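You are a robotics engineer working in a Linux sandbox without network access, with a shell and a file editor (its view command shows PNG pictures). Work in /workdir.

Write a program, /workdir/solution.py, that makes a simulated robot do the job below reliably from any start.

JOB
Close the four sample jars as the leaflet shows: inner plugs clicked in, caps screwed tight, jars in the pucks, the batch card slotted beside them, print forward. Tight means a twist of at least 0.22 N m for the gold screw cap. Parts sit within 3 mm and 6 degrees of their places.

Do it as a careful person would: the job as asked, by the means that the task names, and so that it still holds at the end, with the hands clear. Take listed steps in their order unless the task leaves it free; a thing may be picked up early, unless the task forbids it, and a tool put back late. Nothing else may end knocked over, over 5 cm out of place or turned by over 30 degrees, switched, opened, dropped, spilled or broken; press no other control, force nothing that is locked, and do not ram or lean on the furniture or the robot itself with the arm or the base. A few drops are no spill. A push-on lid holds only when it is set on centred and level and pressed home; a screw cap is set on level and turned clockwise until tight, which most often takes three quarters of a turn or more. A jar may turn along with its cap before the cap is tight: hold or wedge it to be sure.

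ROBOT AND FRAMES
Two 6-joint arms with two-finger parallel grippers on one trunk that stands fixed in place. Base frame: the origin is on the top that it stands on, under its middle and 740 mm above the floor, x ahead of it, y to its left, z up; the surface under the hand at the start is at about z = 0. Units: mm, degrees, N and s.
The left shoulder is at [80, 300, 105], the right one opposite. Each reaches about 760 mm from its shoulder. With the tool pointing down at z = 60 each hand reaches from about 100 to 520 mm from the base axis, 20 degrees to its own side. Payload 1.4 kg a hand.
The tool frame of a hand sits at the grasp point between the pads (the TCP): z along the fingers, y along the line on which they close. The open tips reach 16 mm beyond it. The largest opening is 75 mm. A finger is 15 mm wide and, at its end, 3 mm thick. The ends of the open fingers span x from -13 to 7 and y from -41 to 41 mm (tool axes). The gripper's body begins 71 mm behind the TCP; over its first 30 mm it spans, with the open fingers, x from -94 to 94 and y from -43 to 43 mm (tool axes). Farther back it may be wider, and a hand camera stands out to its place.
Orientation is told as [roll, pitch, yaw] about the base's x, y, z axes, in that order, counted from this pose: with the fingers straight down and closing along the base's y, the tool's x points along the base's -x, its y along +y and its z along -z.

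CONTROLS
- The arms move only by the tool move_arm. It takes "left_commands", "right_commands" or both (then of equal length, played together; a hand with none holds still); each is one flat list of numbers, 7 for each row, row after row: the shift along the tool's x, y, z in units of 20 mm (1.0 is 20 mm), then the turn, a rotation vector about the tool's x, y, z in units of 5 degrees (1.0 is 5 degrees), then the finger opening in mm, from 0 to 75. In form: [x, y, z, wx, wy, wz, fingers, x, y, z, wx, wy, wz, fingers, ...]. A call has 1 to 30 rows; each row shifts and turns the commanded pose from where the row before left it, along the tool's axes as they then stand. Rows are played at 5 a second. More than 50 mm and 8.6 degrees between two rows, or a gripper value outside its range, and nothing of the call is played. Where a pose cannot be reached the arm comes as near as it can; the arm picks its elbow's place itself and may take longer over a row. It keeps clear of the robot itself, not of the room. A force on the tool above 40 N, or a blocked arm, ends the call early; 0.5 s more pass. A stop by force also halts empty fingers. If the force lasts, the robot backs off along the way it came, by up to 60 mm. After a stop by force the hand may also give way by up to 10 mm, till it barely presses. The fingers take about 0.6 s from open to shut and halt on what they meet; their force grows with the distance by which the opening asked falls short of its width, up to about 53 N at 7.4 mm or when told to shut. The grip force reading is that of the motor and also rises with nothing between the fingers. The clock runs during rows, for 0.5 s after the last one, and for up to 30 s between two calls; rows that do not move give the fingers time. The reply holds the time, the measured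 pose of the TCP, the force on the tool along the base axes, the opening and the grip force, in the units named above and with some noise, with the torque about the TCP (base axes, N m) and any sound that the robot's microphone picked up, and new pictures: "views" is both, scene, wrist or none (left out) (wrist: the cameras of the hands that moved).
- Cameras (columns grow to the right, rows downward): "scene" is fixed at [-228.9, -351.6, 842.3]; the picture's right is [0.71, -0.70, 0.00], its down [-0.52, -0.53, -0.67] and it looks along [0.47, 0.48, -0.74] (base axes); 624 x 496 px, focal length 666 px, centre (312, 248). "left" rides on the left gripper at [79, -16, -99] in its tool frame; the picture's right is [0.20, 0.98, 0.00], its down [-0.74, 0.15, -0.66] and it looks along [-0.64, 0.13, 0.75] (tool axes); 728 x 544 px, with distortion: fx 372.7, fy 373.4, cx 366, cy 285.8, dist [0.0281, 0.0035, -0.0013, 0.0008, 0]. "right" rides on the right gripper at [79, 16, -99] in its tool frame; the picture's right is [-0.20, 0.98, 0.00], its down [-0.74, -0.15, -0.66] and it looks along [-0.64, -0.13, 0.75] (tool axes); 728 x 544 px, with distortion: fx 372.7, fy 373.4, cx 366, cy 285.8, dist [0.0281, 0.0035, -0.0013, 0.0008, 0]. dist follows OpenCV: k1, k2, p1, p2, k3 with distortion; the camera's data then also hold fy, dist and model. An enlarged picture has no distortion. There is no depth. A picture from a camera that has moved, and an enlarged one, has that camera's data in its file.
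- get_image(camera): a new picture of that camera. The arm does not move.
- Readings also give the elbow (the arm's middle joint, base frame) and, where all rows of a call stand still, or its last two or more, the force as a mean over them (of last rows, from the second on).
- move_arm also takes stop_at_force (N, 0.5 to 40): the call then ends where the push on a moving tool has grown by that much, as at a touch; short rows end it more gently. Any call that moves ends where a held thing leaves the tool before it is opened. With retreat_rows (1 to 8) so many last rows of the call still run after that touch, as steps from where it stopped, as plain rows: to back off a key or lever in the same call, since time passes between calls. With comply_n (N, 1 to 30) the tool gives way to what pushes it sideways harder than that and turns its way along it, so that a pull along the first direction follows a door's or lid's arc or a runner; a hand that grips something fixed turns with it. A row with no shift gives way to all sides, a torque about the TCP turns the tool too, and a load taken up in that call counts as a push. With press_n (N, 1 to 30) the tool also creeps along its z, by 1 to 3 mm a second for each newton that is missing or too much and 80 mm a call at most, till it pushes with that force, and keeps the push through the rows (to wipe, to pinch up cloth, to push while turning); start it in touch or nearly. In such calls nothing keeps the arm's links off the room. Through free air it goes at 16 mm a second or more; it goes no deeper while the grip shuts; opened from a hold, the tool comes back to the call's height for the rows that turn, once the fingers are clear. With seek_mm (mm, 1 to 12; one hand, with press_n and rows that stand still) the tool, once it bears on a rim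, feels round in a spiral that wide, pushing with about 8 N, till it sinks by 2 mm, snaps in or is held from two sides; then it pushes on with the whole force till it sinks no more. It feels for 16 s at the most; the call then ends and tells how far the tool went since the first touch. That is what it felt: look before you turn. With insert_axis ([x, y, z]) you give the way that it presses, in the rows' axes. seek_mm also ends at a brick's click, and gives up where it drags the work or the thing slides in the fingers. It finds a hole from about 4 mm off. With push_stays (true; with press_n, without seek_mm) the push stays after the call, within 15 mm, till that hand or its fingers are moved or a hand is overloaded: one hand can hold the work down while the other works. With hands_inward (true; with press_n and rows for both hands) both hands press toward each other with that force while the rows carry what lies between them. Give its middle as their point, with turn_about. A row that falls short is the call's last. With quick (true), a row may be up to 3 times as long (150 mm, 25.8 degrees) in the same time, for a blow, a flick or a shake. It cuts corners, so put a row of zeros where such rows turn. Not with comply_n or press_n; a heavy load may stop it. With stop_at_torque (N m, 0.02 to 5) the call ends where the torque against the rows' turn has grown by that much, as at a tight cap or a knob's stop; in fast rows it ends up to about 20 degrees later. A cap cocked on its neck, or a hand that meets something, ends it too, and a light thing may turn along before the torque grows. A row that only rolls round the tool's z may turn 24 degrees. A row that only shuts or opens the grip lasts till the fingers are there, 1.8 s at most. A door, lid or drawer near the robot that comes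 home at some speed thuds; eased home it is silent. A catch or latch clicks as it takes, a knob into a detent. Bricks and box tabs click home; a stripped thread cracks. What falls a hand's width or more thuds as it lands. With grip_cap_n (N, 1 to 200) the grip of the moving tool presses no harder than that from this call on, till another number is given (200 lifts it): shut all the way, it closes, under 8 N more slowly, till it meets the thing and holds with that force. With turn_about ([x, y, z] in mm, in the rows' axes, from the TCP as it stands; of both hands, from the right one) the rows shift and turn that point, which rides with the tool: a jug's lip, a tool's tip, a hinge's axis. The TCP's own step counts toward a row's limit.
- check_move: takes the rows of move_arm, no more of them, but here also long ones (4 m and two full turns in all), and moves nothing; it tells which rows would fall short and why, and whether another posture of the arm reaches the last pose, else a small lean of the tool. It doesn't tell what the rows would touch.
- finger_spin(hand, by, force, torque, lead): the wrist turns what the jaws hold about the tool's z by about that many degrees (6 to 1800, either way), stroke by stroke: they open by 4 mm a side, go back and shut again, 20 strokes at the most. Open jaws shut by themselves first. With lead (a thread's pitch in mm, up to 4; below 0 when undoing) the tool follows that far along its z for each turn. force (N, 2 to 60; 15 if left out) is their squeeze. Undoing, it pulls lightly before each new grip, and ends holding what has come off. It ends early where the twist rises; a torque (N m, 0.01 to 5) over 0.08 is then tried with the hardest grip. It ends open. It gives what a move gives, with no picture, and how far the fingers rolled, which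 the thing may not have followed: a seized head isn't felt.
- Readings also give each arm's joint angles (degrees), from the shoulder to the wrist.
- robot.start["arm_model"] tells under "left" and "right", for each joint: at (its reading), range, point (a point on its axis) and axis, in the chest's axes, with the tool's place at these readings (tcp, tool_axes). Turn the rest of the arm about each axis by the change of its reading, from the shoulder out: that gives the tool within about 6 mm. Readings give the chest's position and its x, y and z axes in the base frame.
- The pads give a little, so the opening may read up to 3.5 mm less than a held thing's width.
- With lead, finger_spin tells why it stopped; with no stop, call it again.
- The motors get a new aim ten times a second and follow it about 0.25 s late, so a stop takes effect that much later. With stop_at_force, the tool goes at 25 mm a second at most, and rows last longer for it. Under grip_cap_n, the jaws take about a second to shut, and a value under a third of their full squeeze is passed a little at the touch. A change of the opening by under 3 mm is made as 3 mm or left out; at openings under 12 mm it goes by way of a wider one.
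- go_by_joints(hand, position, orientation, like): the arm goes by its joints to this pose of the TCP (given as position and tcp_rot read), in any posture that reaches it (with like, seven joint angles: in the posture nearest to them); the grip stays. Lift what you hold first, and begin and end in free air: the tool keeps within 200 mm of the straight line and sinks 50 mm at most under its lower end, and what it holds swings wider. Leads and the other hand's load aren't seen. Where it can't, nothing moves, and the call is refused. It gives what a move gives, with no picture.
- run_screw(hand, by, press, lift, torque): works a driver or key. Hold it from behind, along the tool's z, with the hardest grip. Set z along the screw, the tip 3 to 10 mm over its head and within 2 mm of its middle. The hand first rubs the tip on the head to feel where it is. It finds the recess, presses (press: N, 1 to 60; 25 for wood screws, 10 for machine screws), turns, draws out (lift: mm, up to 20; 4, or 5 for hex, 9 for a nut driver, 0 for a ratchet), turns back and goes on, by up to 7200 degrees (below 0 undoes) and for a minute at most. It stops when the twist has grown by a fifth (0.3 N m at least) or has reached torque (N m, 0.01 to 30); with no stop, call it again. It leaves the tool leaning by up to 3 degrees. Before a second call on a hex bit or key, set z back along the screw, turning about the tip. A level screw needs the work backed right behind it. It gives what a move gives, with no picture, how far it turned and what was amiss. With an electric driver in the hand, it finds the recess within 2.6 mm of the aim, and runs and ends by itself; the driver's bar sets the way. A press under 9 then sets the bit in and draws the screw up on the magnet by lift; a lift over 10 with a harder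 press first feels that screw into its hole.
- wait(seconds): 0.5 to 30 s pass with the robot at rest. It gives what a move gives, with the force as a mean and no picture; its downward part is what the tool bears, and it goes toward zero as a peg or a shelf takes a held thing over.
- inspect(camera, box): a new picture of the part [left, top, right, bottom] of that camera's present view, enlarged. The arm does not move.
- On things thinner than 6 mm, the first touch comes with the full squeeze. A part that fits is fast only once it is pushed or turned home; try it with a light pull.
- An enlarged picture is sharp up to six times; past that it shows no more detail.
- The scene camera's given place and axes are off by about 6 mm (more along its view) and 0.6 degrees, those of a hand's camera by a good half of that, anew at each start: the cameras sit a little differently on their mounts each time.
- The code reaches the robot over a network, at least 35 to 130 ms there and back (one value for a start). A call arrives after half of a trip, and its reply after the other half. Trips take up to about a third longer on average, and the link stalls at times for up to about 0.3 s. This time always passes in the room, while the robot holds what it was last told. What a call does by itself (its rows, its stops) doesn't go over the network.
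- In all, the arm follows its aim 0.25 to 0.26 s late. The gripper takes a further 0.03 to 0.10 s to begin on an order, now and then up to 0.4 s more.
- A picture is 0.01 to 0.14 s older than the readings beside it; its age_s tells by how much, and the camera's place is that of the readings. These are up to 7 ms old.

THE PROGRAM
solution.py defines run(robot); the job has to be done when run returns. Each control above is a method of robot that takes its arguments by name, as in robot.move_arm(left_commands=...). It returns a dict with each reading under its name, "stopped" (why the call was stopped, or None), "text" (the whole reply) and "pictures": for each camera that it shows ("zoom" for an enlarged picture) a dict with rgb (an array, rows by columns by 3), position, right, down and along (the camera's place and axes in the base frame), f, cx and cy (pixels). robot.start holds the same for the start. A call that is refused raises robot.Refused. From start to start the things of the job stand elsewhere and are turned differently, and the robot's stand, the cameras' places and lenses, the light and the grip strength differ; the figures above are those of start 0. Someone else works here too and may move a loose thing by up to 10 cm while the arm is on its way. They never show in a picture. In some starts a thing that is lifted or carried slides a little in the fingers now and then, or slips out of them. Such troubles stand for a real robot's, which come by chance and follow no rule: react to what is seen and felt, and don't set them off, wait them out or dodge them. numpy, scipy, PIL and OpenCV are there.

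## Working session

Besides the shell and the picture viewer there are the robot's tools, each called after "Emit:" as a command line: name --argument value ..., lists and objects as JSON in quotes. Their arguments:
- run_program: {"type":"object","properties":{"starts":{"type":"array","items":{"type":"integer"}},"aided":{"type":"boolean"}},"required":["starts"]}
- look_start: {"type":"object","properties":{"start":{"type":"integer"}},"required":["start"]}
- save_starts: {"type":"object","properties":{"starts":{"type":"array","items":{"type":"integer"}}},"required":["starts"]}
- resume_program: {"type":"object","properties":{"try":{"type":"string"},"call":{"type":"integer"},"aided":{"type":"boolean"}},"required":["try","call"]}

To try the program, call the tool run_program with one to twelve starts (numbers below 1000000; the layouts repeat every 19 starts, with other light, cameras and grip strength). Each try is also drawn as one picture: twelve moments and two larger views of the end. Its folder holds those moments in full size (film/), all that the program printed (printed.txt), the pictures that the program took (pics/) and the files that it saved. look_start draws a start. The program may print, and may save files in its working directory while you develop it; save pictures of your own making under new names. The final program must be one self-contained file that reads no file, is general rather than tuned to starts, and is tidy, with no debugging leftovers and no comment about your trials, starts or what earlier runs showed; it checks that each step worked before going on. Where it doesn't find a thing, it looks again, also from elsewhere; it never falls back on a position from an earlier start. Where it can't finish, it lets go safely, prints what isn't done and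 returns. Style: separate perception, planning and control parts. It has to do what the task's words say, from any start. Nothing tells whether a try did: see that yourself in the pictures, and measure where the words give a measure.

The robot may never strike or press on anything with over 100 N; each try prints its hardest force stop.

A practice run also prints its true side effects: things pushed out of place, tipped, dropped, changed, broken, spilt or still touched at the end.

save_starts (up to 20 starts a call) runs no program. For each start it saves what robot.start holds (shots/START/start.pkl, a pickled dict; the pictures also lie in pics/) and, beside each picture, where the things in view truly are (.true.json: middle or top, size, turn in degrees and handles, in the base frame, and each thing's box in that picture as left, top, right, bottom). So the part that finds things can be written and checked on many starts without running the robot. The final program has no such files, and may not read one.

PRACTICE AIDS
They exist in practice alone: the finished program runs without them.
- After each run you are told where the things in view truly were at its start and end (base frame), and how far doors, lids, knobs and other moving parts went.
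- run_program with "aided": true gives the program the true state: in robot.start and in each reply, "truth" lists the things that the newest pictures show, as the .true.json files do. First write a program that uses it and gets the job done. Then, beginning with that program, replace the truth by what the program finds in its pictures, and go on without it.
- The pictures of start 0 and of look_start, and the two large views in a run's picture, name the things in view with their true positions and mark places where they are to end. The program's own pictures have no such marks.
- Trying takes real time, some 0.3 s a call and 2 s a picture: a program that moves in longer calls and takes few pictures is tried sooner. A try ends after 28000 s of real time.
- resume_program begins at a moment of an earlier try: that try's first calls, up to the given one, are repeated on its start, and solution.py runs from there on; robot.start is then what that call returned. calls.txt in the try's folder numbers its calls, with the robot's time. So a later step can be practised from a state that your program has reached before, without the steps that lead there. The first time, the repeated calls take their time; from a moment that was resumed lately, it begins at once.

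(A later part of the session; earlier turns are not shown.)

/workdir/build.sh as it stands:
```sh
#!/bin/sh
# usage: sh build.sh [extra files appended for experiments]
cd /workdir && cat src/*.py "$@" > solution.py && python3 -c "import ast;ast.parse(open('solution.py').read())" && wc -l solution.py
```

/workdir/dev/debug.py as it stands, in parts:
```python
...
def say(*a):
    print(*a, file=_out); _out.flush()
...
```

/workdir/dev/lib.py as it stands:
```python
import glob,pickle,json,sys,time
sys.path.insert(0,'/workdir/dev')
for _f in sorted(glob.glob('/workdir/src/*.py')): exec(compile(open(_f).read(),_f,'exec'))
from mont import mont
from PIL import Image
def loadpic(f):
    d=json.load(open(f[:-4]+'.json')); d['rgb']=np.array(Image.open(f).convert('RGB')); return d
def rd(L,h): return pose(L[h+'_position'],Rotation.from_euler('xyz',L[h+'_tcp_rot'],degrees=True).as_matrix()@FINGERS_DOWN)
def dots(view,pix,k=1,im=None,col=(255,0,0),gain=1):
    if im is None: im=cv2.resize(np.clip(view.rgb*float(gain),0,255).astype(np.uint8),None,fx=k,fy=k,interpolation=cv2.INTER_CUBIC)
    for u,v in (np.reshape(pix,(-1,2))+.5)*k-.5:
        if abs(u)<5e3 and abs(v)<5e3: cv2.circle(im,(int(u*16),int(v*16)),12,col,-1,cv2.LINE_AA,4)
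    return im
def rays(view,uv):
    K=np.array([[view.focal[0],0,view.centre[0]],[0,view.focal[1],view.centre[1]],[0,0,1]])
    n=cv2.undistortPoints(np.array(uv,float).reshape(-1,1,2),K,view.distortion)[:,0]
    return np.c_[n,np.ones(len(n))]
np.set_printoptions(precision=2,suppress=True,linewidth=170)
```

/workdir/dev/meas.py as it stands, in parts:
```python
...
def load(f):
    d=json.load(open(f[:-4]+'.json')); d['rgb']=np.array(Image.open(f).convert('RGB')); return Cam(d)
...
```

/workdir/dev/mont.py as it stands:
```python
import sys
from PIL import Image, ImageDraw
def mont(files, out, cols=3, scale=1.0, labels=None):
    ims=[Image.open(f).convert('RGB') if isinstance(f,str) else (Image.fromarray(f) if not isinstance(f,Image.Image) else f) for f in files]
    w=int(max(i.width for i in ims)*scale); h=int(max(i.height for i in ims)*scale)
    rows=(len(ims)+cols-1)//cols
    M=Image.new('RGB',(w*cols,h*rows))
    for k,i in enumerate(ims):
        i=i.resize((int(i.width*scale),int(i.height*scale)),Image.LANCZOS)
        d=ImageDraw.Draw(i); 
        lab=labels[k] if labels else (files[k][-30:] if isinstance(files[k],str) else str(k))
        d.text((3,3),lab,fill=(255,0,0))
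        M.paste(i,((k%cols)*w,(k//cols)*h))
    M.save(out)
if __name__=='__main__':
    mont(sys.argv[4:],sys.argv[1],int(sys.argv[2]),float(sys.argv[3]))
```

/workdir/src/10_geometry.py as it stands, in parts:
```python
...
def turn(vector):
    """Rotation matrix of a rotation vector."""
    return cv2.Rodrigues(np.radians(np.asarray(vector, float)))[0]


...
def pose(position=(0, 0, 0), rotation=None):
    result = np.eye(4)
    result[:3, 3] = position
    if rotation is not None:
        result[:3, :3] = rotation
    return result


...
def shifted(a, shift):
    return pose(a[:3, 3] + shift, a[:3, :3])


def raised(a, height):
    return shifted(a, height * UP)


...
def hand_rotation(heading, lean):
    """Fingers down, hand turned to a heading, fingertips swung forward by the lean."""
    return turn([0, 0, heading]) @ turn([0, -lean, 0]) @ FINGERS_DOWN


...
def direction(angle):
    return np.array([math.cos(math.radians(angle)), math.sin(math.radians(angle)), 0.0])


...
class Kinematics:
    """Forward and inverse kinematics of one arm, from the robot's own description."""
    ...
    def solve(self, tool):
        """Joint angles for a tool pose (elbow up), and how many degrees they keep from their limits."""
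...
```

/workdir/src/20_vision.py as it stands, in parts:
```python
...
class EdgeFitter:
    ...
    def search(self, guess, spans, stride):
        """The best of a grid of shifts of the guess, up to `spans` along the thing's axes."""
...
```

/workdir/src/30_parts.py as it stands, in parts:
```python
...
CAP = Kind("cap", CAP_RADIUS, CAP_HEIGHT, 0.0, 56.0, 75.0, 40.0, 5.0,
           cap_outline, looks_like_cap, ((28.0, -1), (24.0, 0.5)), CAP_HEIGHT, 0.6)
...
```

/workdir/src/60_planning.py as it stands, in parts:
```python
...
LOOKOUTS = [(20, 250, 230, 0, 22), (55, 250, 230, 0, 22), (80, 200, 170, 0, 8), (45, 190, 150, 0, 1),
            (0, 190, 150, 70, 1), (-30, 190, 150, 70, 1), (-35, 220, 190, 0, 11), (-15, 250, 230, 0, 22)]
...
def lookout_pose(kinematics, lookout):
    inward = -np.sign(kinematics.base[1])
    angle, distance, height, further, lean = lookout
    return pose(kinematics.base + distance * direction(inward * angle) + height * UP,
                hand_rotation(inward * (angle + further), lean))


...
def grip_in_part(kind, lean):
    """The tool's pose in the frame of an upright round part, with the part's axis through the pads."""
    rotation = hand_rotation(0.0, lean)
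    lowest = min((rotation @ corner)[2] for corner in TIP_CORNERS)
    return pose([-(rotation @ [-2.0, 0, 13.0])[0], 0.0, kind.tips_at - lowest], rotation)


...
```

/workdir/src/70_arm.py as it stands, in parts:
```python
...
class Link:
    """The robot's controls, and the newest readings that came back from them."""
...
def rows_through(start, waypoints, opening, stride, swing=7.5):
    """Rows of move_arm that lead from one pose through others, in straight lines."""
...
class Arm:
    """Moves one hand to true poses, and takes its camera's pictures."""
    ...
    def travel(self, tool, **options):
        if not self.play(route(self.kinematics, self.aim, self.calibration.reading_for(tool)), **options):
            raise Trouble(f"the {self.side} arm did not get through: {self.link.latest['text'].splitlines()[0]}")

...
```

```bash
cd /workdir && cat > dev/t_card.py <<'E'
from lib import *
racks=[(406,146),(424,342),(436,52),(406,54),(412,56),(422,300),(420,350),(422,312),(400,140),(422,294),(421,141),(400,60),(438,146),(432,158),(424,288),(412,42),(412,46),(412,148),(412,128)]
for s in range(19):
    st=pickle.load(open(f'/workdir/shots/{s}/start.pkl','rb'))
    T=json.load(open(f'/workdir/shots/{s}/pics/000_scene.true.json')); T=T if isinstance(T,list) else T['things']
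    c=[t for t in T if t['name']=='batch card'][0]
    card=pose([*c['centre'][:2],12],turn([0,0,c['yaw']+90])); slot=pose([racks[s][0],racks[s][1]-212,8])
    out=[]
    for side in ('left','right'):
        K=Kinematics(st,side)
        for head in (90,-90):
            ms=[]
            for lean in range(-30,61,10):
                g=pose([0,0,60],hand_rotation(head,lean))
                ms.append(min(K.solve(raised(p,h)@g)[1] for p in (card,slot) for h in (0,35)))
            if max(ms)>0: out.append(f"{side[0]}{head:+d} "+' '.join(f"{max(m,-9):2.0f}" for m in ms))
    print(s,' | '.join(out))
E
cd dev && python3 t_card.py
```

```text
0 r+90 -9 -9 -9 -2 11 21 29 37 42 33
1 r+90 -9 -9 -9 -9 -9 -9 -9  9 32 47
2 r+90 -9 -5  1  1 -7 -9 -9 -9 -9 -9
3 r+90 -8 -1  5 11 10  7  2 -5 -9 -9 | r-90  2  6  9 12  7  2 -6 -9 -9 -9
4 r+90 -9 -2  4  9  2 -6 -9 -9 -9 -9 | r-90 -9 -9 -4  4  7  1 -7 -9 -9 -9
5 r+90 -9 -9 -9 -9 -9 -9  3 27 43 44
6 l-90 -9 -9 -9 -9 -9 -8 24 28 32 29 | r+90 -9 -9 -9 -9 -9 -9 -9  7 30 29
7 l+90  3  2 -9 -9 -9 -9 -9 -9 -9 -9 | l-90 -9 -9 -9 -9 -9 -9 -9 14 30 30 | r+90 -9 -9 -9 -9 -9 -9 -9 23 40 38
8 l-90 -9 -9 -9 -9 -9 -9 -9 -9 -9 24 | r+90 -9 -9 -6  4 12  7  1 -6 -9 -9 | r-90  2  6  3 -0 -5 -9 -9 -9 -9 -9
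9 l-90 -9 -9 -9 -9 -9 -9 20 34 41 31
10 l-90 -9 -9 -9 -9 -9 -9 -9 -9 14 37 | r+90 -9 -9 -9  0  8  3 -2 -9 -9 -9 | r-90 -3  2  4  1 -3 -9 -9 -9 -9 -9
11 r+90 -9 -9 -3  6 15 21 25 29 32 28 | r-90  8  6  3 -1 -5 -9 -9 -9 -9 -9
12 
13 r+90 -9 -9 -9 -7  6 17 26 35 41 31 | r-90  7  5  3 -1 -4 -9 -9 -9 -9 -9
14 l-90 -9 -9 -9 -9 -9 -9 -9 -9 -2 22 | r+90 -9 -9 -9 -9 -9 -9 -9 14 28 32
15 r+90 -7 -0  6  8  1 -7 -9 -9 -9 -9 | r-90 -9 -9 -6  2  8  2 -5 -9 -9 -9
16 
17 r+90 -9 -9 -9  1 11 20 27 33 40 30 | r-90  7  5  3 -1 -5 -9 -9 -9 -9 -9
18 r+90 -9 -9 -9 -9 -9 -9 -1  6 10 13 | r-90  9  4 -4 -9 -9 -9 -9 -9 -9 -9
```

```bash
cd /workdir && python3 - <<'E'
import sys; sys.path.insert(0,'dev')
from lib import *
ims=[]
for s in (0,1,2,3,9,11,14,16):
    for cam in ('right','scene'):
        T=json.load(open(f'shots/{s}/pics/000_{cam}.true.json')); T=T if isinstance(T,list) else T['things']
        c=[t for t in T if t['name']=='batch card']
        if not c: continue
        l,t,r,b=map(int,c[0]['box']); im=np.array(Image.open(f'shots/{s}/pics/000_{cam}.png').convert('RGB'))
        cx,cy=(l+r)//2,(t+b)//2; h=max(r-l,b-t)//2+15
        im=np.pad(im,((300,300),(300,300),(0,0)))[cy-h+300:cy+h+300,cx-h+300:cx+h+300]
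        ims.append(cv2.resize(im,(300,300),interpolation=cv2.INTER_CUBIC))
mont(ims,'v/a.png',5,1)
print(c)
E
```

```text
Traceback (most recent call last):
  File "<stdin>", line 9, in <module>
KeyError: 'box'
```

View /workdir/v/a.png

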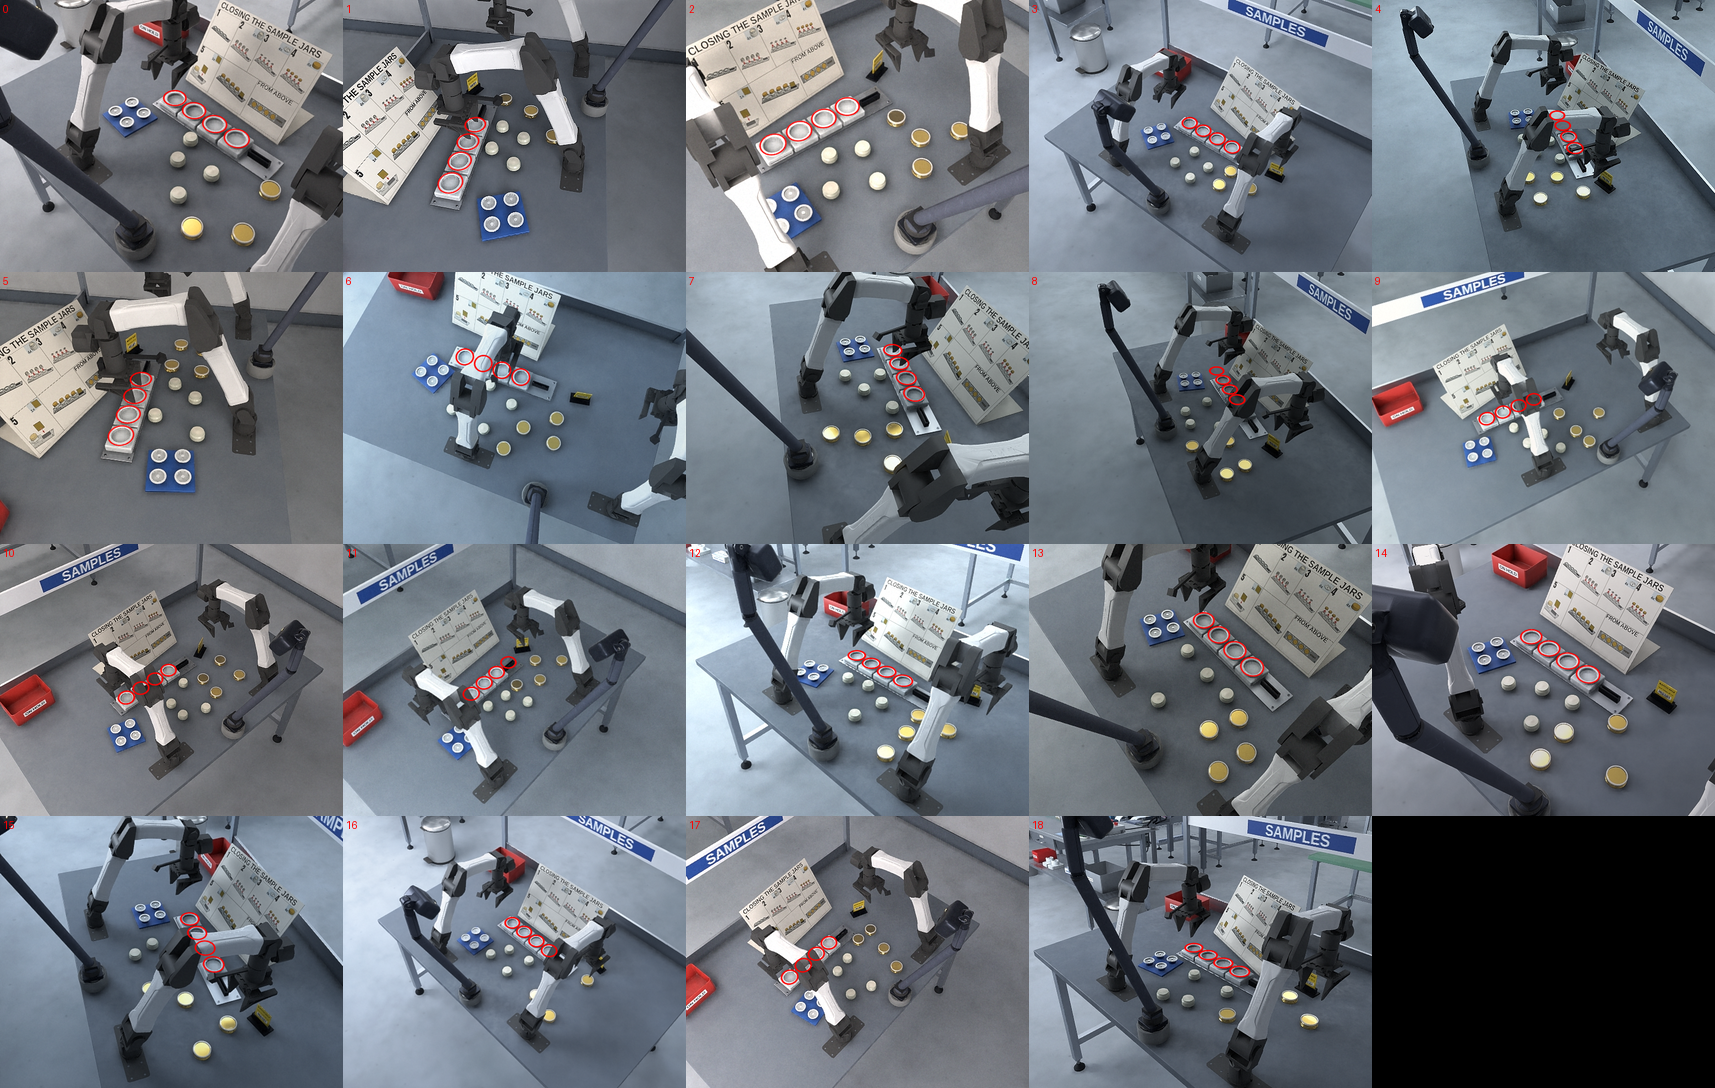

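```bash
cd /workdir && python3 - <<'E'
import sys; sys.path.insert(0,'dev')
from lib import *
ims=[]
for s in (0,1,2,3,6,9,11,14,16):
    for cam in ('right','scene'):
        T=json.load(open(f'shots/{s}/pics/000_{cam}.true.json')); T=T if isinstance(T,list) else T['things']
        c=[t for t in T if t['name']=='batch card']
        if not c: continue
        key=[k for k in c[0] if 'box' in k or 'pic' in k][0]
        l,t,r,b=map(int,c[0][key]); im=np.array(Image.open(f'shots/{s}/pics/000_{cam}.png').convert('RGB'))
        cx,cy=(l+r)//2,(t+b)//2; h=max(r-l,b-t)//2+15
        im=np.pad(im,((300,300),(300,300),(0,0)))[cy-h+300:cy+h+300,cx-h+300:cx+h+300]
        ims.append(cv2.resize(im,(260,260),interpolation=cv2.INTER_CUBIC)); k=c[0]
mont(ims[:15],'v/a.png',5,1)
print(k)
E
```

```text
Traceback (most recent call last):
  File "<stdin>", line 9, in <module>
IndexError: list index out of range
```

View /workdir/v/a.png

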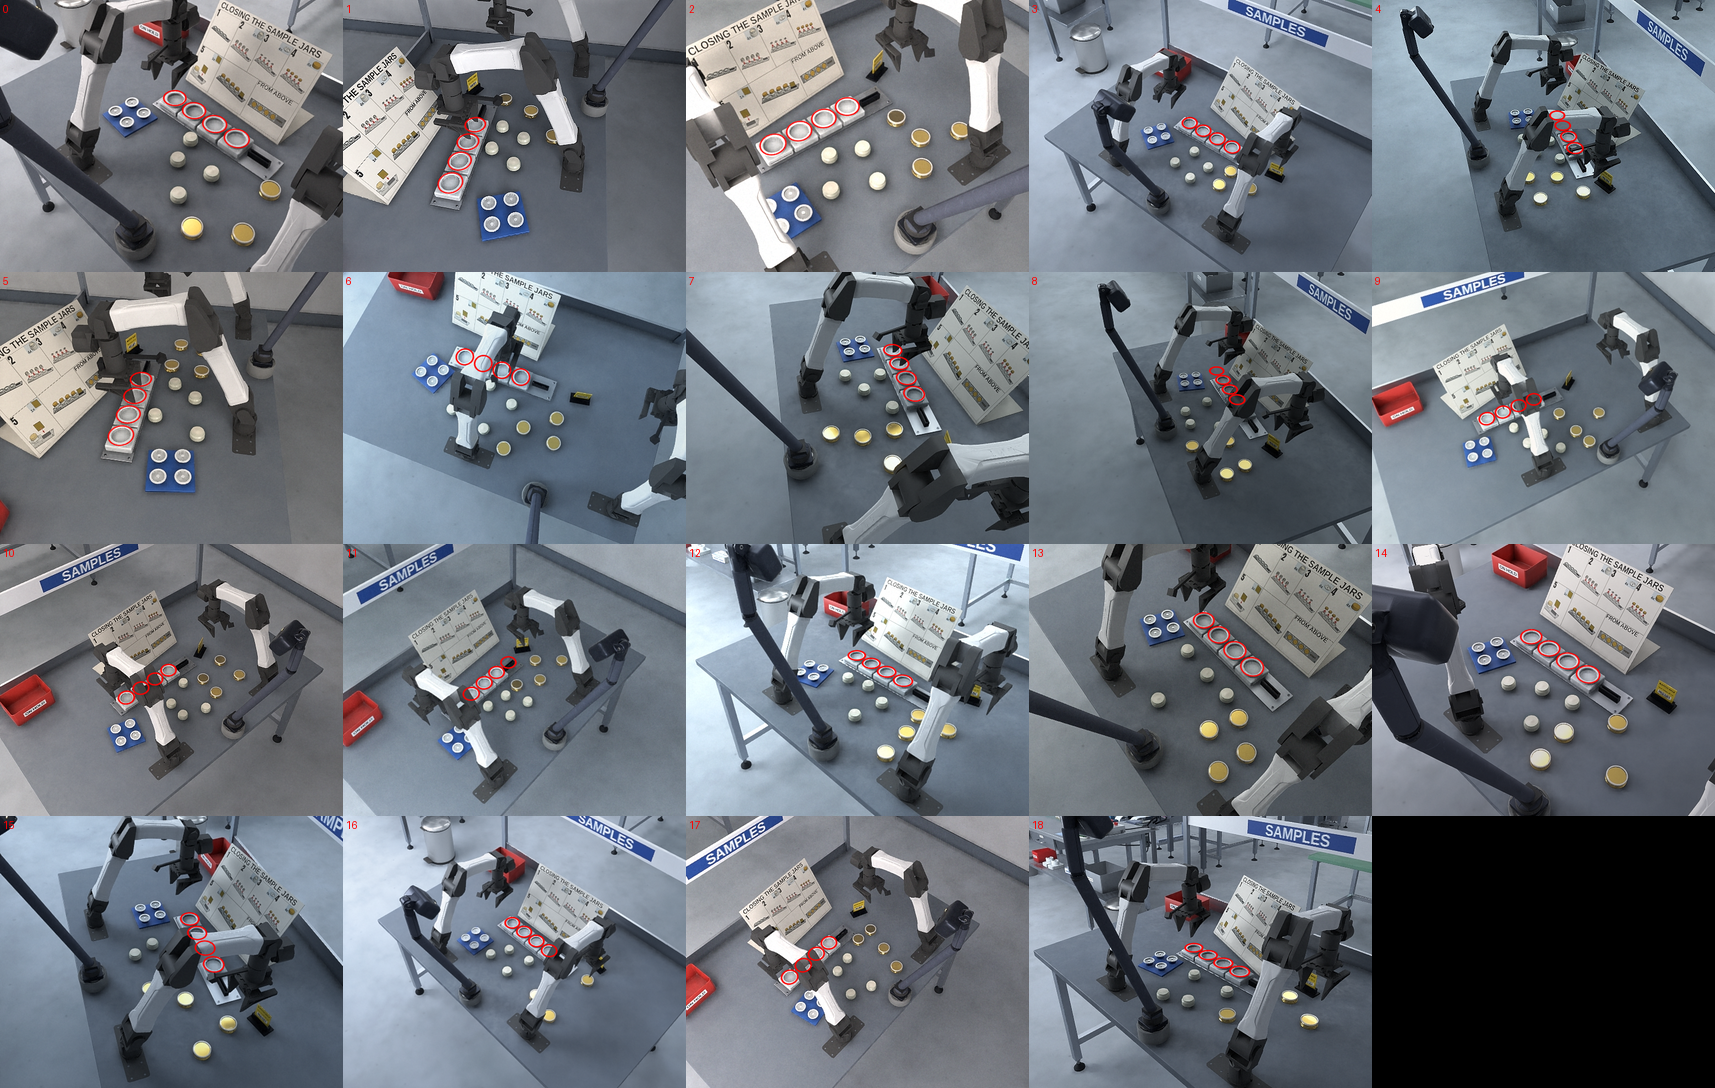

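```bash
cd /workdir && python3 - <<'E'
import json
T=json.load(open('shots/0/pics/000_right.true.json')); print(str(T)[:900])
T=T if isinstance(T,list) else T['things']
print([t for t in T if 'card' in t['name']])
E
ls runs/013_start0/pics | head -30
```

```text
{'time_s': 0.0, 'things': [{'name': 'sample jar', 'centre': [252.0, 96.0, 21.0], 'size': [54.0, 54.0, 41.0], 'yaw': 75.0, 'tilt': 0, 'foot_top_z': [0.0, 41.0]}, {'name': 'sample jar', 'centre': [336.0, 122.0, 21.0], 'size': [54.0, 54.0, 41.0], 'yaw': -65.0, 'tilt': 0, 'foot_top_z': [0.0, 41.0]}, {'name': 'sample jar', 'centre': [164.0, 10.0, 21.0], 'size': [54.0, 54.0, 41.0], 'yaw': 106.0, 'tilt': 0, 'foot_top_z': [0.0, 41.0]}, {'name': 'sample jar', 'centre': [281.0, -8.0, 21.0], 'size': [54.0, 54.0, 41.0], 'yaw': -142.0, 'tilt': 0, 'foot_top_z': [0.0, 41.0]}, {'name': 'batch card', 'centre': [479.0, -231.0, 47.0], 'size': [60.0, 2.0, 70.0], 'yaw': -121.0, 'tilt': 0, 'foot_top_z': [12.0, 82.0], 'box': [456, 238, 544, 306]}, {'name': 'white inner plug', 'centre': [252.0, 378.0, 24.0], 'size': [44.0, 44.0, 7.0], 'yaw': -96.0, 'tilt': 0, 'foot_top_z': [20.0, 27.0]}, {'name': 'gold screw ca
[{'name': 'batch card', 'centre': [479.0, -231.0, 47.0], 'size': [60.0, 2.0, 70.0], 'yaw': -121.0, 'tilt': 0, 'foot_top_z': [12.0, 82.0], 'box': [456, 238, 544, 306]}, {'name': 'card stand', 'centre': [479.0, -231.0, 14.0], 'size': [84.0, 44.0, 28.0], 'yaw': -121.0, 'tilt': 0, 'foot_top_z': [0.0, 28.0], 'box': [423, 187, 564, 272]}]
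000_left.json
000_left.png
000_right.json
000_right.png
000_scene.json
000_scene.png
003_left.json
003_left.png
006_left.json
006_left.png
008_left.json
008_left.png
011_left.json
011_left.png
013_left.json
013_left.png
016_left.json
016_left.png
018_left.json
018_left.png
021_left.json
021_left.png
025_left.json
025_left.png
031_left.json
031_left.png
042_left.json
042_left.png
049_left.json
049_left.png
```

```bash
cd /workdir && python3 - <<'E'
import sys; sys.path.insert(0,'dev')
from lib import *
ims=[]
for s in range(19):
    for cam in ('right','scene'):
        T=json.load(open(f'shots/{s}/pics/000_{cam}.true.json'))['things']
        c=[t for t in T if t['name']=='batch card' and 'box' in t]
        if not c or (cam=='scene' and s not in (1,2,6,9,14)): continue
        l,t,r,b=map(int,c[0]['box']); im=np.array(Image.open(f'shots/{s}/pics/000_{cam}.png').convert('RGB'))
        cx,cy=(l+r)//2,(t+b)//2; h=max(r-l,b-t)//2+15
        im=np.pad(im,((300,300),(300,300),(0,0)))[cy-h+300:cy+h+300,cx-h+300:cx+h+300]
        ims.append(cv2.resize(im,(220,220),interpolation=cv2.INTER_CUBIC))
mont(ims[:18],'v/a.png',6,1); print(len(ims))
E
```

```text
19
```

View /workdir/v/a.png

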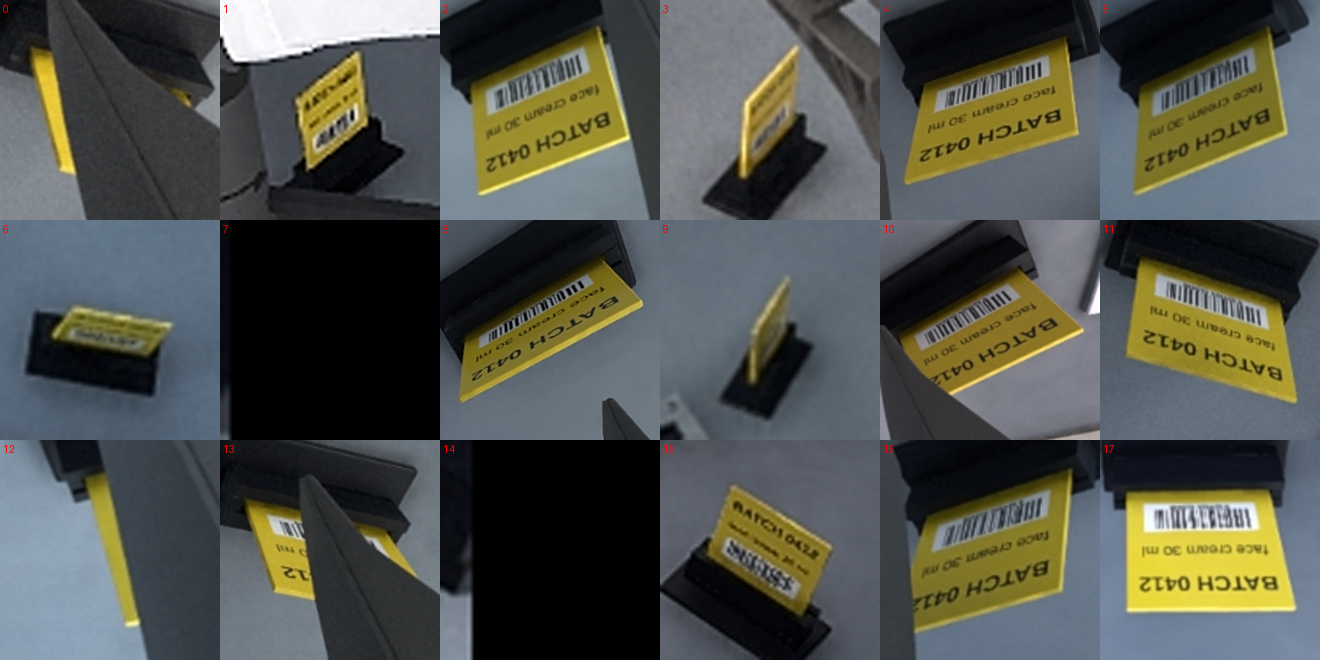

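```bash
cd /workdir && cat > dev/x7.py <<'E'


def run(robot):
    link = Link(robot); R = Arm(link, "right"); K = R.kinematics
    R.travel(lookout_pose(K, LOOKOUTS[3]))
    first = True
    for r in (100, 130, 160):
        for lean in (-20, -10, 0, 12, 24):
            line = []
            for further in (0, 30, 60, 90):
                part = pose(K.base + r * direction(45), turn([0, 0, 45 + further])); T = part @ grip_in_part(CAP, lean)
                if K.solve(T)[1] < 0: line.append("ik"); continue
                rows = rows_through(R.aim, [raised(T, 100), T], 75, 1000, 360)
                rep = robot.check_move(right_commands=[float(x) for row in rows for x in row])
                if first or (r, lean, further) in ((100, 12, 0), (160, 0, 0), (130, 0, 30)): say({k: v for k, v in rep.items() if k not in ("truth", "pictures")}); first = False
                line.append(rep["text"][:45].replace("\n", " "))
            say(r, lean, line)
E
sh build.sh dev/debug.py dev/x7.py
```

```text
1171 solution.py
```

Emit:
run_program --starts '[2]' --aided true

```text
start 2: the program ran to its end; ended at 8 s after 61 calls; force stops 0; side effects: none; picture: runs/014_start2/film.png
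truly, at the start (base frame, mm): sample jar middle [216.0, 106.0, 21.0], turned -51.0 degrees; sample jar middle [311.0, 50.0, 21.0], turned 144.0 degrees; sample jar middle [167.0, -12.0, 21.0], turned 117.0 degrees; sample jar middle [277.0, -41.0, 21.0], turned 13.0 degrees; batch card middle [516.0, -274.0, 47.0], turned -67.0 degrees; white inner plug middle [197.0, 266.0, 24.0], turned -90.0 degrees; gold screw cap middle [132.0, -141.0, 11.0], turned 79.0 degrees; white inner plug middle [197.0, 200.0, 24.0], turned -90.0 degrees; gold screw cap middle [165.0, -323.0, 11.0], turned -157.0 degrees; white inner plug middle [263.0, 266.0, 24.0], turned -90.0 degrees; gold screw cap middle [315.0, -196.0, 11.0], turned -86.0 degrees; white inner plug middle [263.0, 200.0, 24.0], turned -90.0 degrees; gold screw cap middle [214.0, -207.0, 11.0], turned -88.0 degrees; card stand middle [516.0, -274.0, 14.0], turned -67.0 degrees; plug board middle [230.0, 233.0, 10.0], turned -90.0 degrees; leaflet middle [632.0, 48.0, 133.0], turned -81.0 degrees
truly, at the end (base frame, mm): sample jar middle [216.0, 106.0, 21.0], turned -51.0 degrees; sample jar middle [311.0, 50.0, 21.0], turned 144.0 degrees; sample jar middle [167.0, -12.0, 21.0], turned 117.0 degrees; sample jar middle [277.0, -41.0, 21.0], turned 13.0 degrees; batch card middle [516.0, -274.0, 47.0], turned -67.0 degrees; white inner plug middle [197.0, 266.0, 24.0], turned -90.0 degrees; gold screw cap middle [132.0, -141.0, 11.0], turned 79.0 degrees; white inner plug middle [197.0, 200.0, 24.0], turned -90.0 degrees; gold screw cap middle [165.0, -323.0, 11.0], turned -157.0 degrees; white inner plug middle [263.0, 266.0, 24.0], turned -90.0 degrees; gold screw cap middle [315.0, -196.0, 11.0], turned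 -86.0 degrees; white inner plug middle [263.0, 200.0, 24.0], turned -90.0 degrees; gold screw cap middle [214.0, -207.0, 11.0], turned -88.0 degrees; plug board middle [230.0, 233.0, 10.0], turned -90.0 degrees; leaflet middle [632.0, 48.0, 133.0], turned -81.0 degrees; card stand middle [516.0, -274.0, 14.0], turned -67.0 degrees
```

```bash
cd /workdir && cat runs/014*/dev.txt | cut -c1-700
```

```text
{'stopped': None, 'text': 'right hand would fall short: row 1, 2 (row 1: joint 4 at its end (1 is at the shoulder); short by 26.0 mm and 6.0 degrees; no clear posture reaches the last pose from here; it does with the tool turned by [-15.0, 0.0, 4.0] degrees about the base axes)', 'right hand would fall short': 'row 1, 2 (row 1: joint 4 at its end (1 is at the shoulder); short by 26.0 mm and 6.0 degrees; no clear posture reaches the last pose from here; it does with the tool turned by [-15.0, 0.0, 4.0] degrees about the base axes)'}
100 -20 ['right hand would fall short: row 1, 2 (row 1:', 'right hand would fall short: row 1, 2 (row 1:', 'right hand would fall short: row 1, 2 (row 1:', 'right hand would fall short: row 1, 2 (row 1:']
100 -10 ['right hand would fall short: row 2 (row 2: th', 'right hand would fall short: row 2 (row 2: th', 'right hand would fall short: row 1, 2 (row 1:', 'right hand would fall short: row 1, 2 (row 1:']
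100 0 ['right hand would fall short: row 2 (row 2: th', 'right hand would fall short: row 2 (row 2: th', 'right hand would fall short: row 1, 2 (row 1:', 'right hand would fall short: row 1, 2 (row 1:']
{'stopped': None, 'text': "right hand would fall short: row 2 (row 2: the arm would meet the robot's body; short by 101.0 mm and 0.0 degrees; no clear posture reaches the last pose from here)", 'right hand would fall short': "row 2 (row 2: the arm would meet the robot's body; short by 101.0 mm and 0.0 degrees; no clear posture reaches the last pose from here)"}
100 12 ['right hand would fall short: row 2 (row 2: th', 'right hand would fall short: row 2 (row 2: th', 'right hand would fall short: row 1, 2 (row 1:', 'right hand would fall short: row 1, 2 (row 1:']
100 24 ['right hand would fall short: row 1, 2 (row 1:', 'right hand would fall short: row 2 (row 2: th', 'right hand would fall short: row 1, 2 (row 1:', 'right hand would fall short: row 1, 2 (row 1:']
130 -20 ['right hand would fall short: row 1 (row 1: jo', 'every row is in reach', 'right hand would fall short: row 2 (row 2: th', 'right hand would fall short: row 2 (row 2: th']
130 -10 ['right hand would fall short: row 2 (row 2: th', 'right hand would fall short: row 2 (row 2: th', 'right hand would fall short: row 2 (row 2: th', 'right hand would fall short: row 2 (row 2: th']
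{'stopped': None, 'text': "right hand would fall short: row 2 (row 2: the arm would meet the robot's body; short by 50.0 mm and 0.0 degrees; no clear posture reaches the last pose from here; it does with the tool turned by [-8.0, 13.0, 0.0] degrees about the base axes)", 'right hand would fall short': "row 2 (row 2: the arm would meet the robot's body; short by 50.0 mm and 0.0 degrees; no clear posture reaches the last pose from here; it does with the tool turned by [-8.0, 13.0, 0.0] degrees about the base axes)"}
130 0 ['right hand would fall short: row 2 (row 2: th', 'right hand would fall short: row 2 (row 2: th', 'right hand would fall short: row 2 (row 2: th', 'right hand would fall short: row 2 (row 2: th']
130 12 ['right hand would fall short: row 2 (row 2: th', 'right hand would fall short: row 2 (row 2: th', 'right hand would fall short: row 2 (row 2: th', 'right hand would fall short: row 2 (row 2: th']
130 24 ['right hand would fall short: row 1, 2 (row 1:', 'right hand would fall short: row 2 (row 2: th', 'right hand would fall short: row 2 (row 2: th', 'right hand would fall short: row 1, 2 (row 1:']
160 -20 ['right hand would fall short: row 1 (row 1: jo', 'every row is in reach', 'every row is in reach', 'every row is in reach']
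160 -10 ['every row is in reach', 'every row is in reach', 'every row is in reach', 'every row is in reach']
{'stopped': None, 'text': "right hand would fall short: row 2 (row 2: the arm would meet the robot's body; short by 18.0 mm and 0.0 degrees; no clear posture reaches the last pose from here; it does with the tool turned by [-11.0, -11.0, 0.0] degrees about the base axes)", 'right hand would fall short': "row 2 (row 2: the arm would meet the robot's body; short by 18.0 mm and 0.0 degrees; no clear posture reaches the last pose from here; it does with the tool turned by [-11.0, -11.0, 0.0] degrees about the base axes)"}
160 0 ['right hand would fall short: row 2 (row 2: th', 'every row is in reach', 'every row is in reach', 'every row is in reach']
160 12 ['right hand would fall short: row 2 (row 2: th', 'right hand would fall short: row 2 (row 2: th', 'every row is in reach', 'every row is in reach']
160 24 ['right hand would fall short: row 2 (row 2: th', 'right hand would fall short: row 2 (row 2: th', 'every row is in reach', 'every row is in reach']
```

```bash
cd /workdir && cat > dev/x7.py <<'E'


def run(robot):
    link = Link(robot); R = Arm(link, "right"); K = R.kinematics
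    R.travel(lookout_pose(K, (0, 250, 120, 0, 0)))
    import re
    for r in (95, 110, 125):
      for side in (0, 12, 24):
        say("r", r, "side", side)
        for lean in range(-40, 41, 10):
            line = []
            for further in (-110, -90, -70, -50, -30, -15, 0, 15, 30, 50, 70, 90, 110):
                part = pose(K.base + r * direction(0), turn([0, 0, further]) @ turn([-side * (1 if further >= 0 else -1), 0, 0])); T = part @ grip_in_part(CAP, lean)
                m = K.solve(T)[1]
                if m < 1: line.append("  ."); continue
                rows = rows_through(R.aim, [shifted(T, [70, 0, 0]), T], 66, 1000, 360)
                rep = robot.check_move(right_commands=[float(x) for row in rows for x in row])["text"]
                s = re.search(r"short by ([\d.]+)", rep)
                line.append(" OK" if "every row" in rep else "  ?" if "row 1" in rep else f"{float(s.group(1)):3.0f}")
            say(f"{lean:4d}", *line)
E
sh build.sh dev/debug.py dev/x7.py; python3 - <<'E'
import json,math
for s in range(19):
    T=json.load(open(f'shots/{s}/pics/000_scene.true.json'))['things']
    print(s,[(t['name'][-3:],*map(round,t['centre'][:2]),round(d)) for t in T for d in [min(math.hypot(t['centre'][0]-60,t['centre'][1]-y) for y in(300,-300))] if d<175 and t['name'][-3:] in('cap','lug','jar')],[(t['name'][-3:],*map(round,t['centre'][:2])) for t in T if math.hypot(*t['centre'][:2])<160])
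E
```

```text
1174 solution.py
0 [] [('cap', 120, -80)]
1 [('cap', 137, 192, 133)] [('cap', 135, -6)]
2 [('lug', 197, 266, 141), ('cap', 132, -141, 175), ('lug', 197, 200, 170), ('cap', 165, -323, 107)] []
3 [] []
4 [('lug', 231, 263, 175), ('cap', 197, -296, 137)] []
5 [('jar', 201, 360, 153)] []
6 [('jar', 167, 280, 109), ('cap', 123, 176, 139)] []
7 [('jar', 207, 338, 152)] [('cap', 106, 86)]
8 [('lug', 200, 343, 146), ('cap', 75, -136, 165), ('lug', 185, 279, 127), ('cap', 151, -327, 95)] [('jar', 121, 81), ('jar', 112, -8), ('cap', 75, -136)]
9 [('jar', 220, 300, 160), ('jar', 125, 178, 138)] [('cap', 95, 42)]
10 [('cap', 190, -241, 143)] [('jar', 152, 19)]
11 [] []
12 [('lug', 193, 363, 147), ('cap', 119, -160, 152), ('lug', 210, 300, 150)] []
13 [('cap', 126, -173, 143)] []
14 [('jar', 178, 173, 173)] [('cap', 116, 77)]
15 [] []
16 [('lug', 193, 264, 138), ('lug', 192, 198, 167), ('cap', 175, -313, 116)] []
17 [('lug', 217, 322, 159), ('lug', 229, 257, 174)] [('jar', 123, 49), ('cap', 104, -108)]
18 [] []
```

Emit:
run_program --starts '[2]' --aided true

```text
start 2: the program ran to its end; ended at 83 s after 919 calls; force stops 0; side effects: none; picture: runs/015_start2/film.png
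truly, at the start (base frame, mm): sample jar middle [216.0, 106.0, 21.0], turned -51.0 degrees; sample jar middle [311.0, 50.0, 21.0], turned 144.0 degrees; sample jar middle [167.0, -12.0, 21.0], turned 117.0 degrees; sample jar middle [277.0, -41.0, 21.0], turned 13.0 degrees; batch card middle [516.0, -274.0, 47.0], turned -67.0 degrees; white inner plug middle [197.0, 266.0, 24.0], turned -90.0 degrees; gold screw cap middle [132.0, -141.0, 11.0], turned 79.0 degrees; white inner plug middle [197.0, 200.0, 24.0], turned -90.0 degrees; gold screw cap middle [165.0, -323.0, 11.0], turned -157.0 degrees; white inner plug middle [263.0, 266.0, 24.0], turned -90.0 degrees; gold screw cap middle [315.0, -196.0, 11.0], turned -86.0 degrees; white inner plug middle [263.0, 200.0, 24.0], turned -90.0 degrees; gold screw cap middle [214.0, -207.0, 11.0], turned -88.0 degrees; card stand middle [516.0, -274.0, 14.0], turned -67.0 degrees; plug board middle [230.0, 233.0, 10.0], turned -90.0 degrees; leaflet middle [632.0, 48.0, 133.0], turned -81.0 degrees
truly, at the end (base frame, mm): sample jar middle [216.0, 106.0, 21.0], turned -51.0 degrees; sample jar middle [311.0, 50.0, 21.0], turned 144.0 degrees; sample jar middle [167.0, -12.0, 21.0], turned 117.0 degrees; sample jar middle [277.0, -41.0, 21.0], turned 13.0 degrees; batch card middle [516.0, -274.0, 47.0], turned -67.0 degrees; white inner plug middle [197.0, 266.0, 24.0], turned -90.0 degrees; gold screw cap middle [132.0, -141.0, 11.0], turned 79.0 degrees; white inner plug middle [197.0, 200.0, 24.0], turned -90.0 degrees; gold screw cap middle [165.0, -323.0, 11.0], turned -157.0 degrees; white inner plug middle [263.0, 266.0, 24.0], turned -90.0 degrees; gold screw cap middle [315.0, -196.0, 11.0], turned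 -86.0 degrees; white inner plug middle [263.0, 200.0, 24.0], turned -90.0 degrees; gold screw cap middle [214.0, -207.0, 11.0], turned -88.0 degrees; plug board middle [230.0, 233.0, 10.0], turned -90.0 degrees; card stand middle [516.0, -274.0, 14.0], turned -67.0 degrees; leaflet middle [632.0, 48.0, 133.0], turned -81.0 degrees
```

```bash
cd /workdir && cat runs/015*/dev.txt | cut -c1-700
```

```text
r 95 side 0
 -40  41  13  OK  OK  OK  OK  OK  OK  OK  OK  OK  15  45
 -30  44  22  OK  OK  OK  OK  OK   7   9  12  OK  22  47
 -20  44  31  10  OK  OK   4  25  31  30  19  12  28  47
 -10  44  35  23  OK  OK  22  48  51  48  19  23  31  42
   0  45  37  34  15   4  42  70  71  63  22  32  34  47
  10  45  38  39  29  24  63   ?   ?   ?  28  38  37  47
  20   .  37  42  38  25   ?   ?   ?   ?  36  41  38   .
  30   .   .  42  44  32   ?   ?   ?   ?  41  41   .   .
  40   .   .   .  42   ?   ?   .   ?   ?  61   .   .   .
r 95 side 12
 -40  44  25   6  OK  OK  OK  OK  OK  OK  16  35  34  47
 -30  48  31   7  OK   6   7  OK  OK  22  38  39  26  54
 -20  53  42  15  OK  19  31  OK  31  45  53  34  34  57
 -10  54  47  32  OK  28  50  25  57  63  57  28  38  57
   0  57  48  42  15  42  69  56   ?   ?  58  37  44  60
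  10  62  52  50  31  55   ?   ?   ?   ?  54  42  50  66
  20   .  54  53  41  67   ?   ?   ?   ?  40  47  54   .
  30   .   .  50  48  52   ?   ?   ?   ?  63  48   .   .
  40   .   .   .   .   .   ?   ?   ?   .   .   .   .   .
r 95 side 24
 -40  50  35  19  16  OK  OK  OK  OK  OK  31  64  68  54
 -30  50  35  23  29  25   7  OK  OK  15  56  71  57  48
 -20  57  40  28  35  47  37  OK  OK  51   ?  67  40  62
 -10  68  47  28  39  60  58  OK  41   ?   ?  56  41  69
   0  66  53  38  47  70   ?  25   ?   ?   ?  45  47  68
  10   .  57  51  38   ?   ?  60   ?   ?   ?  45  55   .
  20   .   .  58  47   ?   ?   ?   ?   ?   ?  55   .   .
  30   .   .   .  64   ?   ?   ?   ?   ?   ?   .   .   .
  40   .   .   .   .   .   ?   ?   ?   .   .   .   .   .
r 110 side 0
 -40  26  OK  OK  OK  OK  OK  OK  OK  OK  OK  OK  OK  29
 -30  27   7  OK  OK  OK  OK  OK  OK  OK  OK  OK   6  32
 -20  29  16  OK  OK  OK  OK   9  16  14   4  OK  13  32
 -10  29  20   9  OK  OK   6  32  37  34  OK   9  16  27
   0  30  22  18  OK  OK  26  56  56  48   6  16  19  30
  10  30  23  25  13   7  47   ?   ?  60  13  23  22  32
  20   .  22  28  23  10  67   ?   ?   ?  22  25  22   .
  30   .   .  28  29  19   ?   ?   ?   ?  25  26   .   .
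  40   .   .   .  28  65   ?   .   ?   ?  45   .   .   .
r 110 side 12
 -40  29  10  OK  OK  OK  OK  OK  OK  OK  OK  20  19  30
 -30  33  16  OK  OK  OK  OK  OK  OK   6  23  25  12  40
 -20  38  26  OK  OK   4  16  OK  16  30  38  19  19  42
 -10  40  32  18  OK  13  35  10  41  48  42  12  23  42
   0  42  34  28  OK  26  53  39  64  67  42  22  28  45
  10  47  37  35  16  41  72  71   ?   ?  38  28  35  51
  20   .  38  37  26  51   ?   ?   ?   ?  23  31  39   .
  30   .   .  35  34  38   ?   ?   ?   ?  50  33   .   .
  40   .   .   .  35   ?   ?   ?   .   ?  58   .   .   .
r 110 side 24
 -40  35  20   4  OK  OK  OK  OK  OK  OK  16  50  54  40
 -30  35  20   9  15   9  OK  OK  OK  OK  41  57  41  33
 -20  42  25  12  20  32  22  OK  OK  35  59  53  23  47
 -10  53  31  12  25  45  44  OK  26  60  70  41  26  54
   0  51  38  23  32  56  66   9  63   ?   ?  31  32  53
  10   .  42  36  23  70   ?  44   ?   ?   ?  31  41   .
  20   .   .  44  32   ?   ?   ?   ?   ?  54  41   .   .
  30   .   .   .   .  70   ?   ?   ?   ?   .   .   .   .
  40   .   .   .   .   ?   ?   ?   ?   ?   .   .   .   .
r 125 side 0
 -40  10  OK  OK  OK  OK  OK  OK  OK  OK  OK  OK  OK  14
 -30  13  OK  OK  OK  OK  OK  OK  OK  OK  OK  OK  OK  16
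 -20  13  OK  OK  OK  OK  OK  OK  OK  OK  OK  OK  OK  16
 -10  13   4  OK  OK  OK  OK  18  22  19  OK  OK  OK  13
   0  16   7  OK  OK  OK  12  41  41  32  OK  OK   4  16
  10  14   7  10  OK  OK  32  64  63  45  OK   7   7  16
  20   .   7  13   9  OK  51   ?   ?  56   7  10   7   .
  30   .   4  13  13   6  60   ?   ?  42  10  10   6   .
  40   .   .  10  13  51  69   ?   ?  65  31  10   .   .
r 125 side 12
 -40  15  OK  OK  OK  OK  OK  OK  OK  OK  OK   4   4  16
 -30  19  OK  OK  OK  OK  OK  OK  OK  OK   7  10  OK  23
 -20  23  12  OK  OK  OK  OK  OK  OK  16  22   3   4  27
 -10  24  16  OK  OK  OK  19  OK  26  34  27  OK   7  27
   0  27  19  13  OK  12  38  25  50  53  28   6  13  29
  10  32  22  20  OK  26  57  56  71  69  23  13  20  36
  20   .  24  22  12  36  71   ?   ?   ?   9  16  25   .
  30   .   .  20  19  24   ?   ?   ?   ?  34  17   .   .
  40   .   .   .  21  60   ?   ?   ?   ?  42   .   .   .
r 125 side 24
 -40  19   4  OK  OK  OK  OK  OK  OK  OK  OK  35  38  24
 -30  19   6  OK  OK  OK  OK  OK  OK  OK  26  42  26  17
 -20  26  10  OK   6  16   6  OK  OK  20  44  37   9  32
 -10  36  16  OK  10  30  29  OK  12  45  54  26  12  38
   0  36  22   9  16  41  50  OK  48  64  59  16  18  36
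  10   .  28  22   9  56  70  28   ?   ?  57  16  27   .
  20   .  28  28  18  62   ?  55   ?   ?  39  25  30   .
  30   .   .  33  35  56   ?  70   ?   ?  58  33   .   .
  40   .   .   .  55   .   ?   ?   ?   .  56   .   .   .
```

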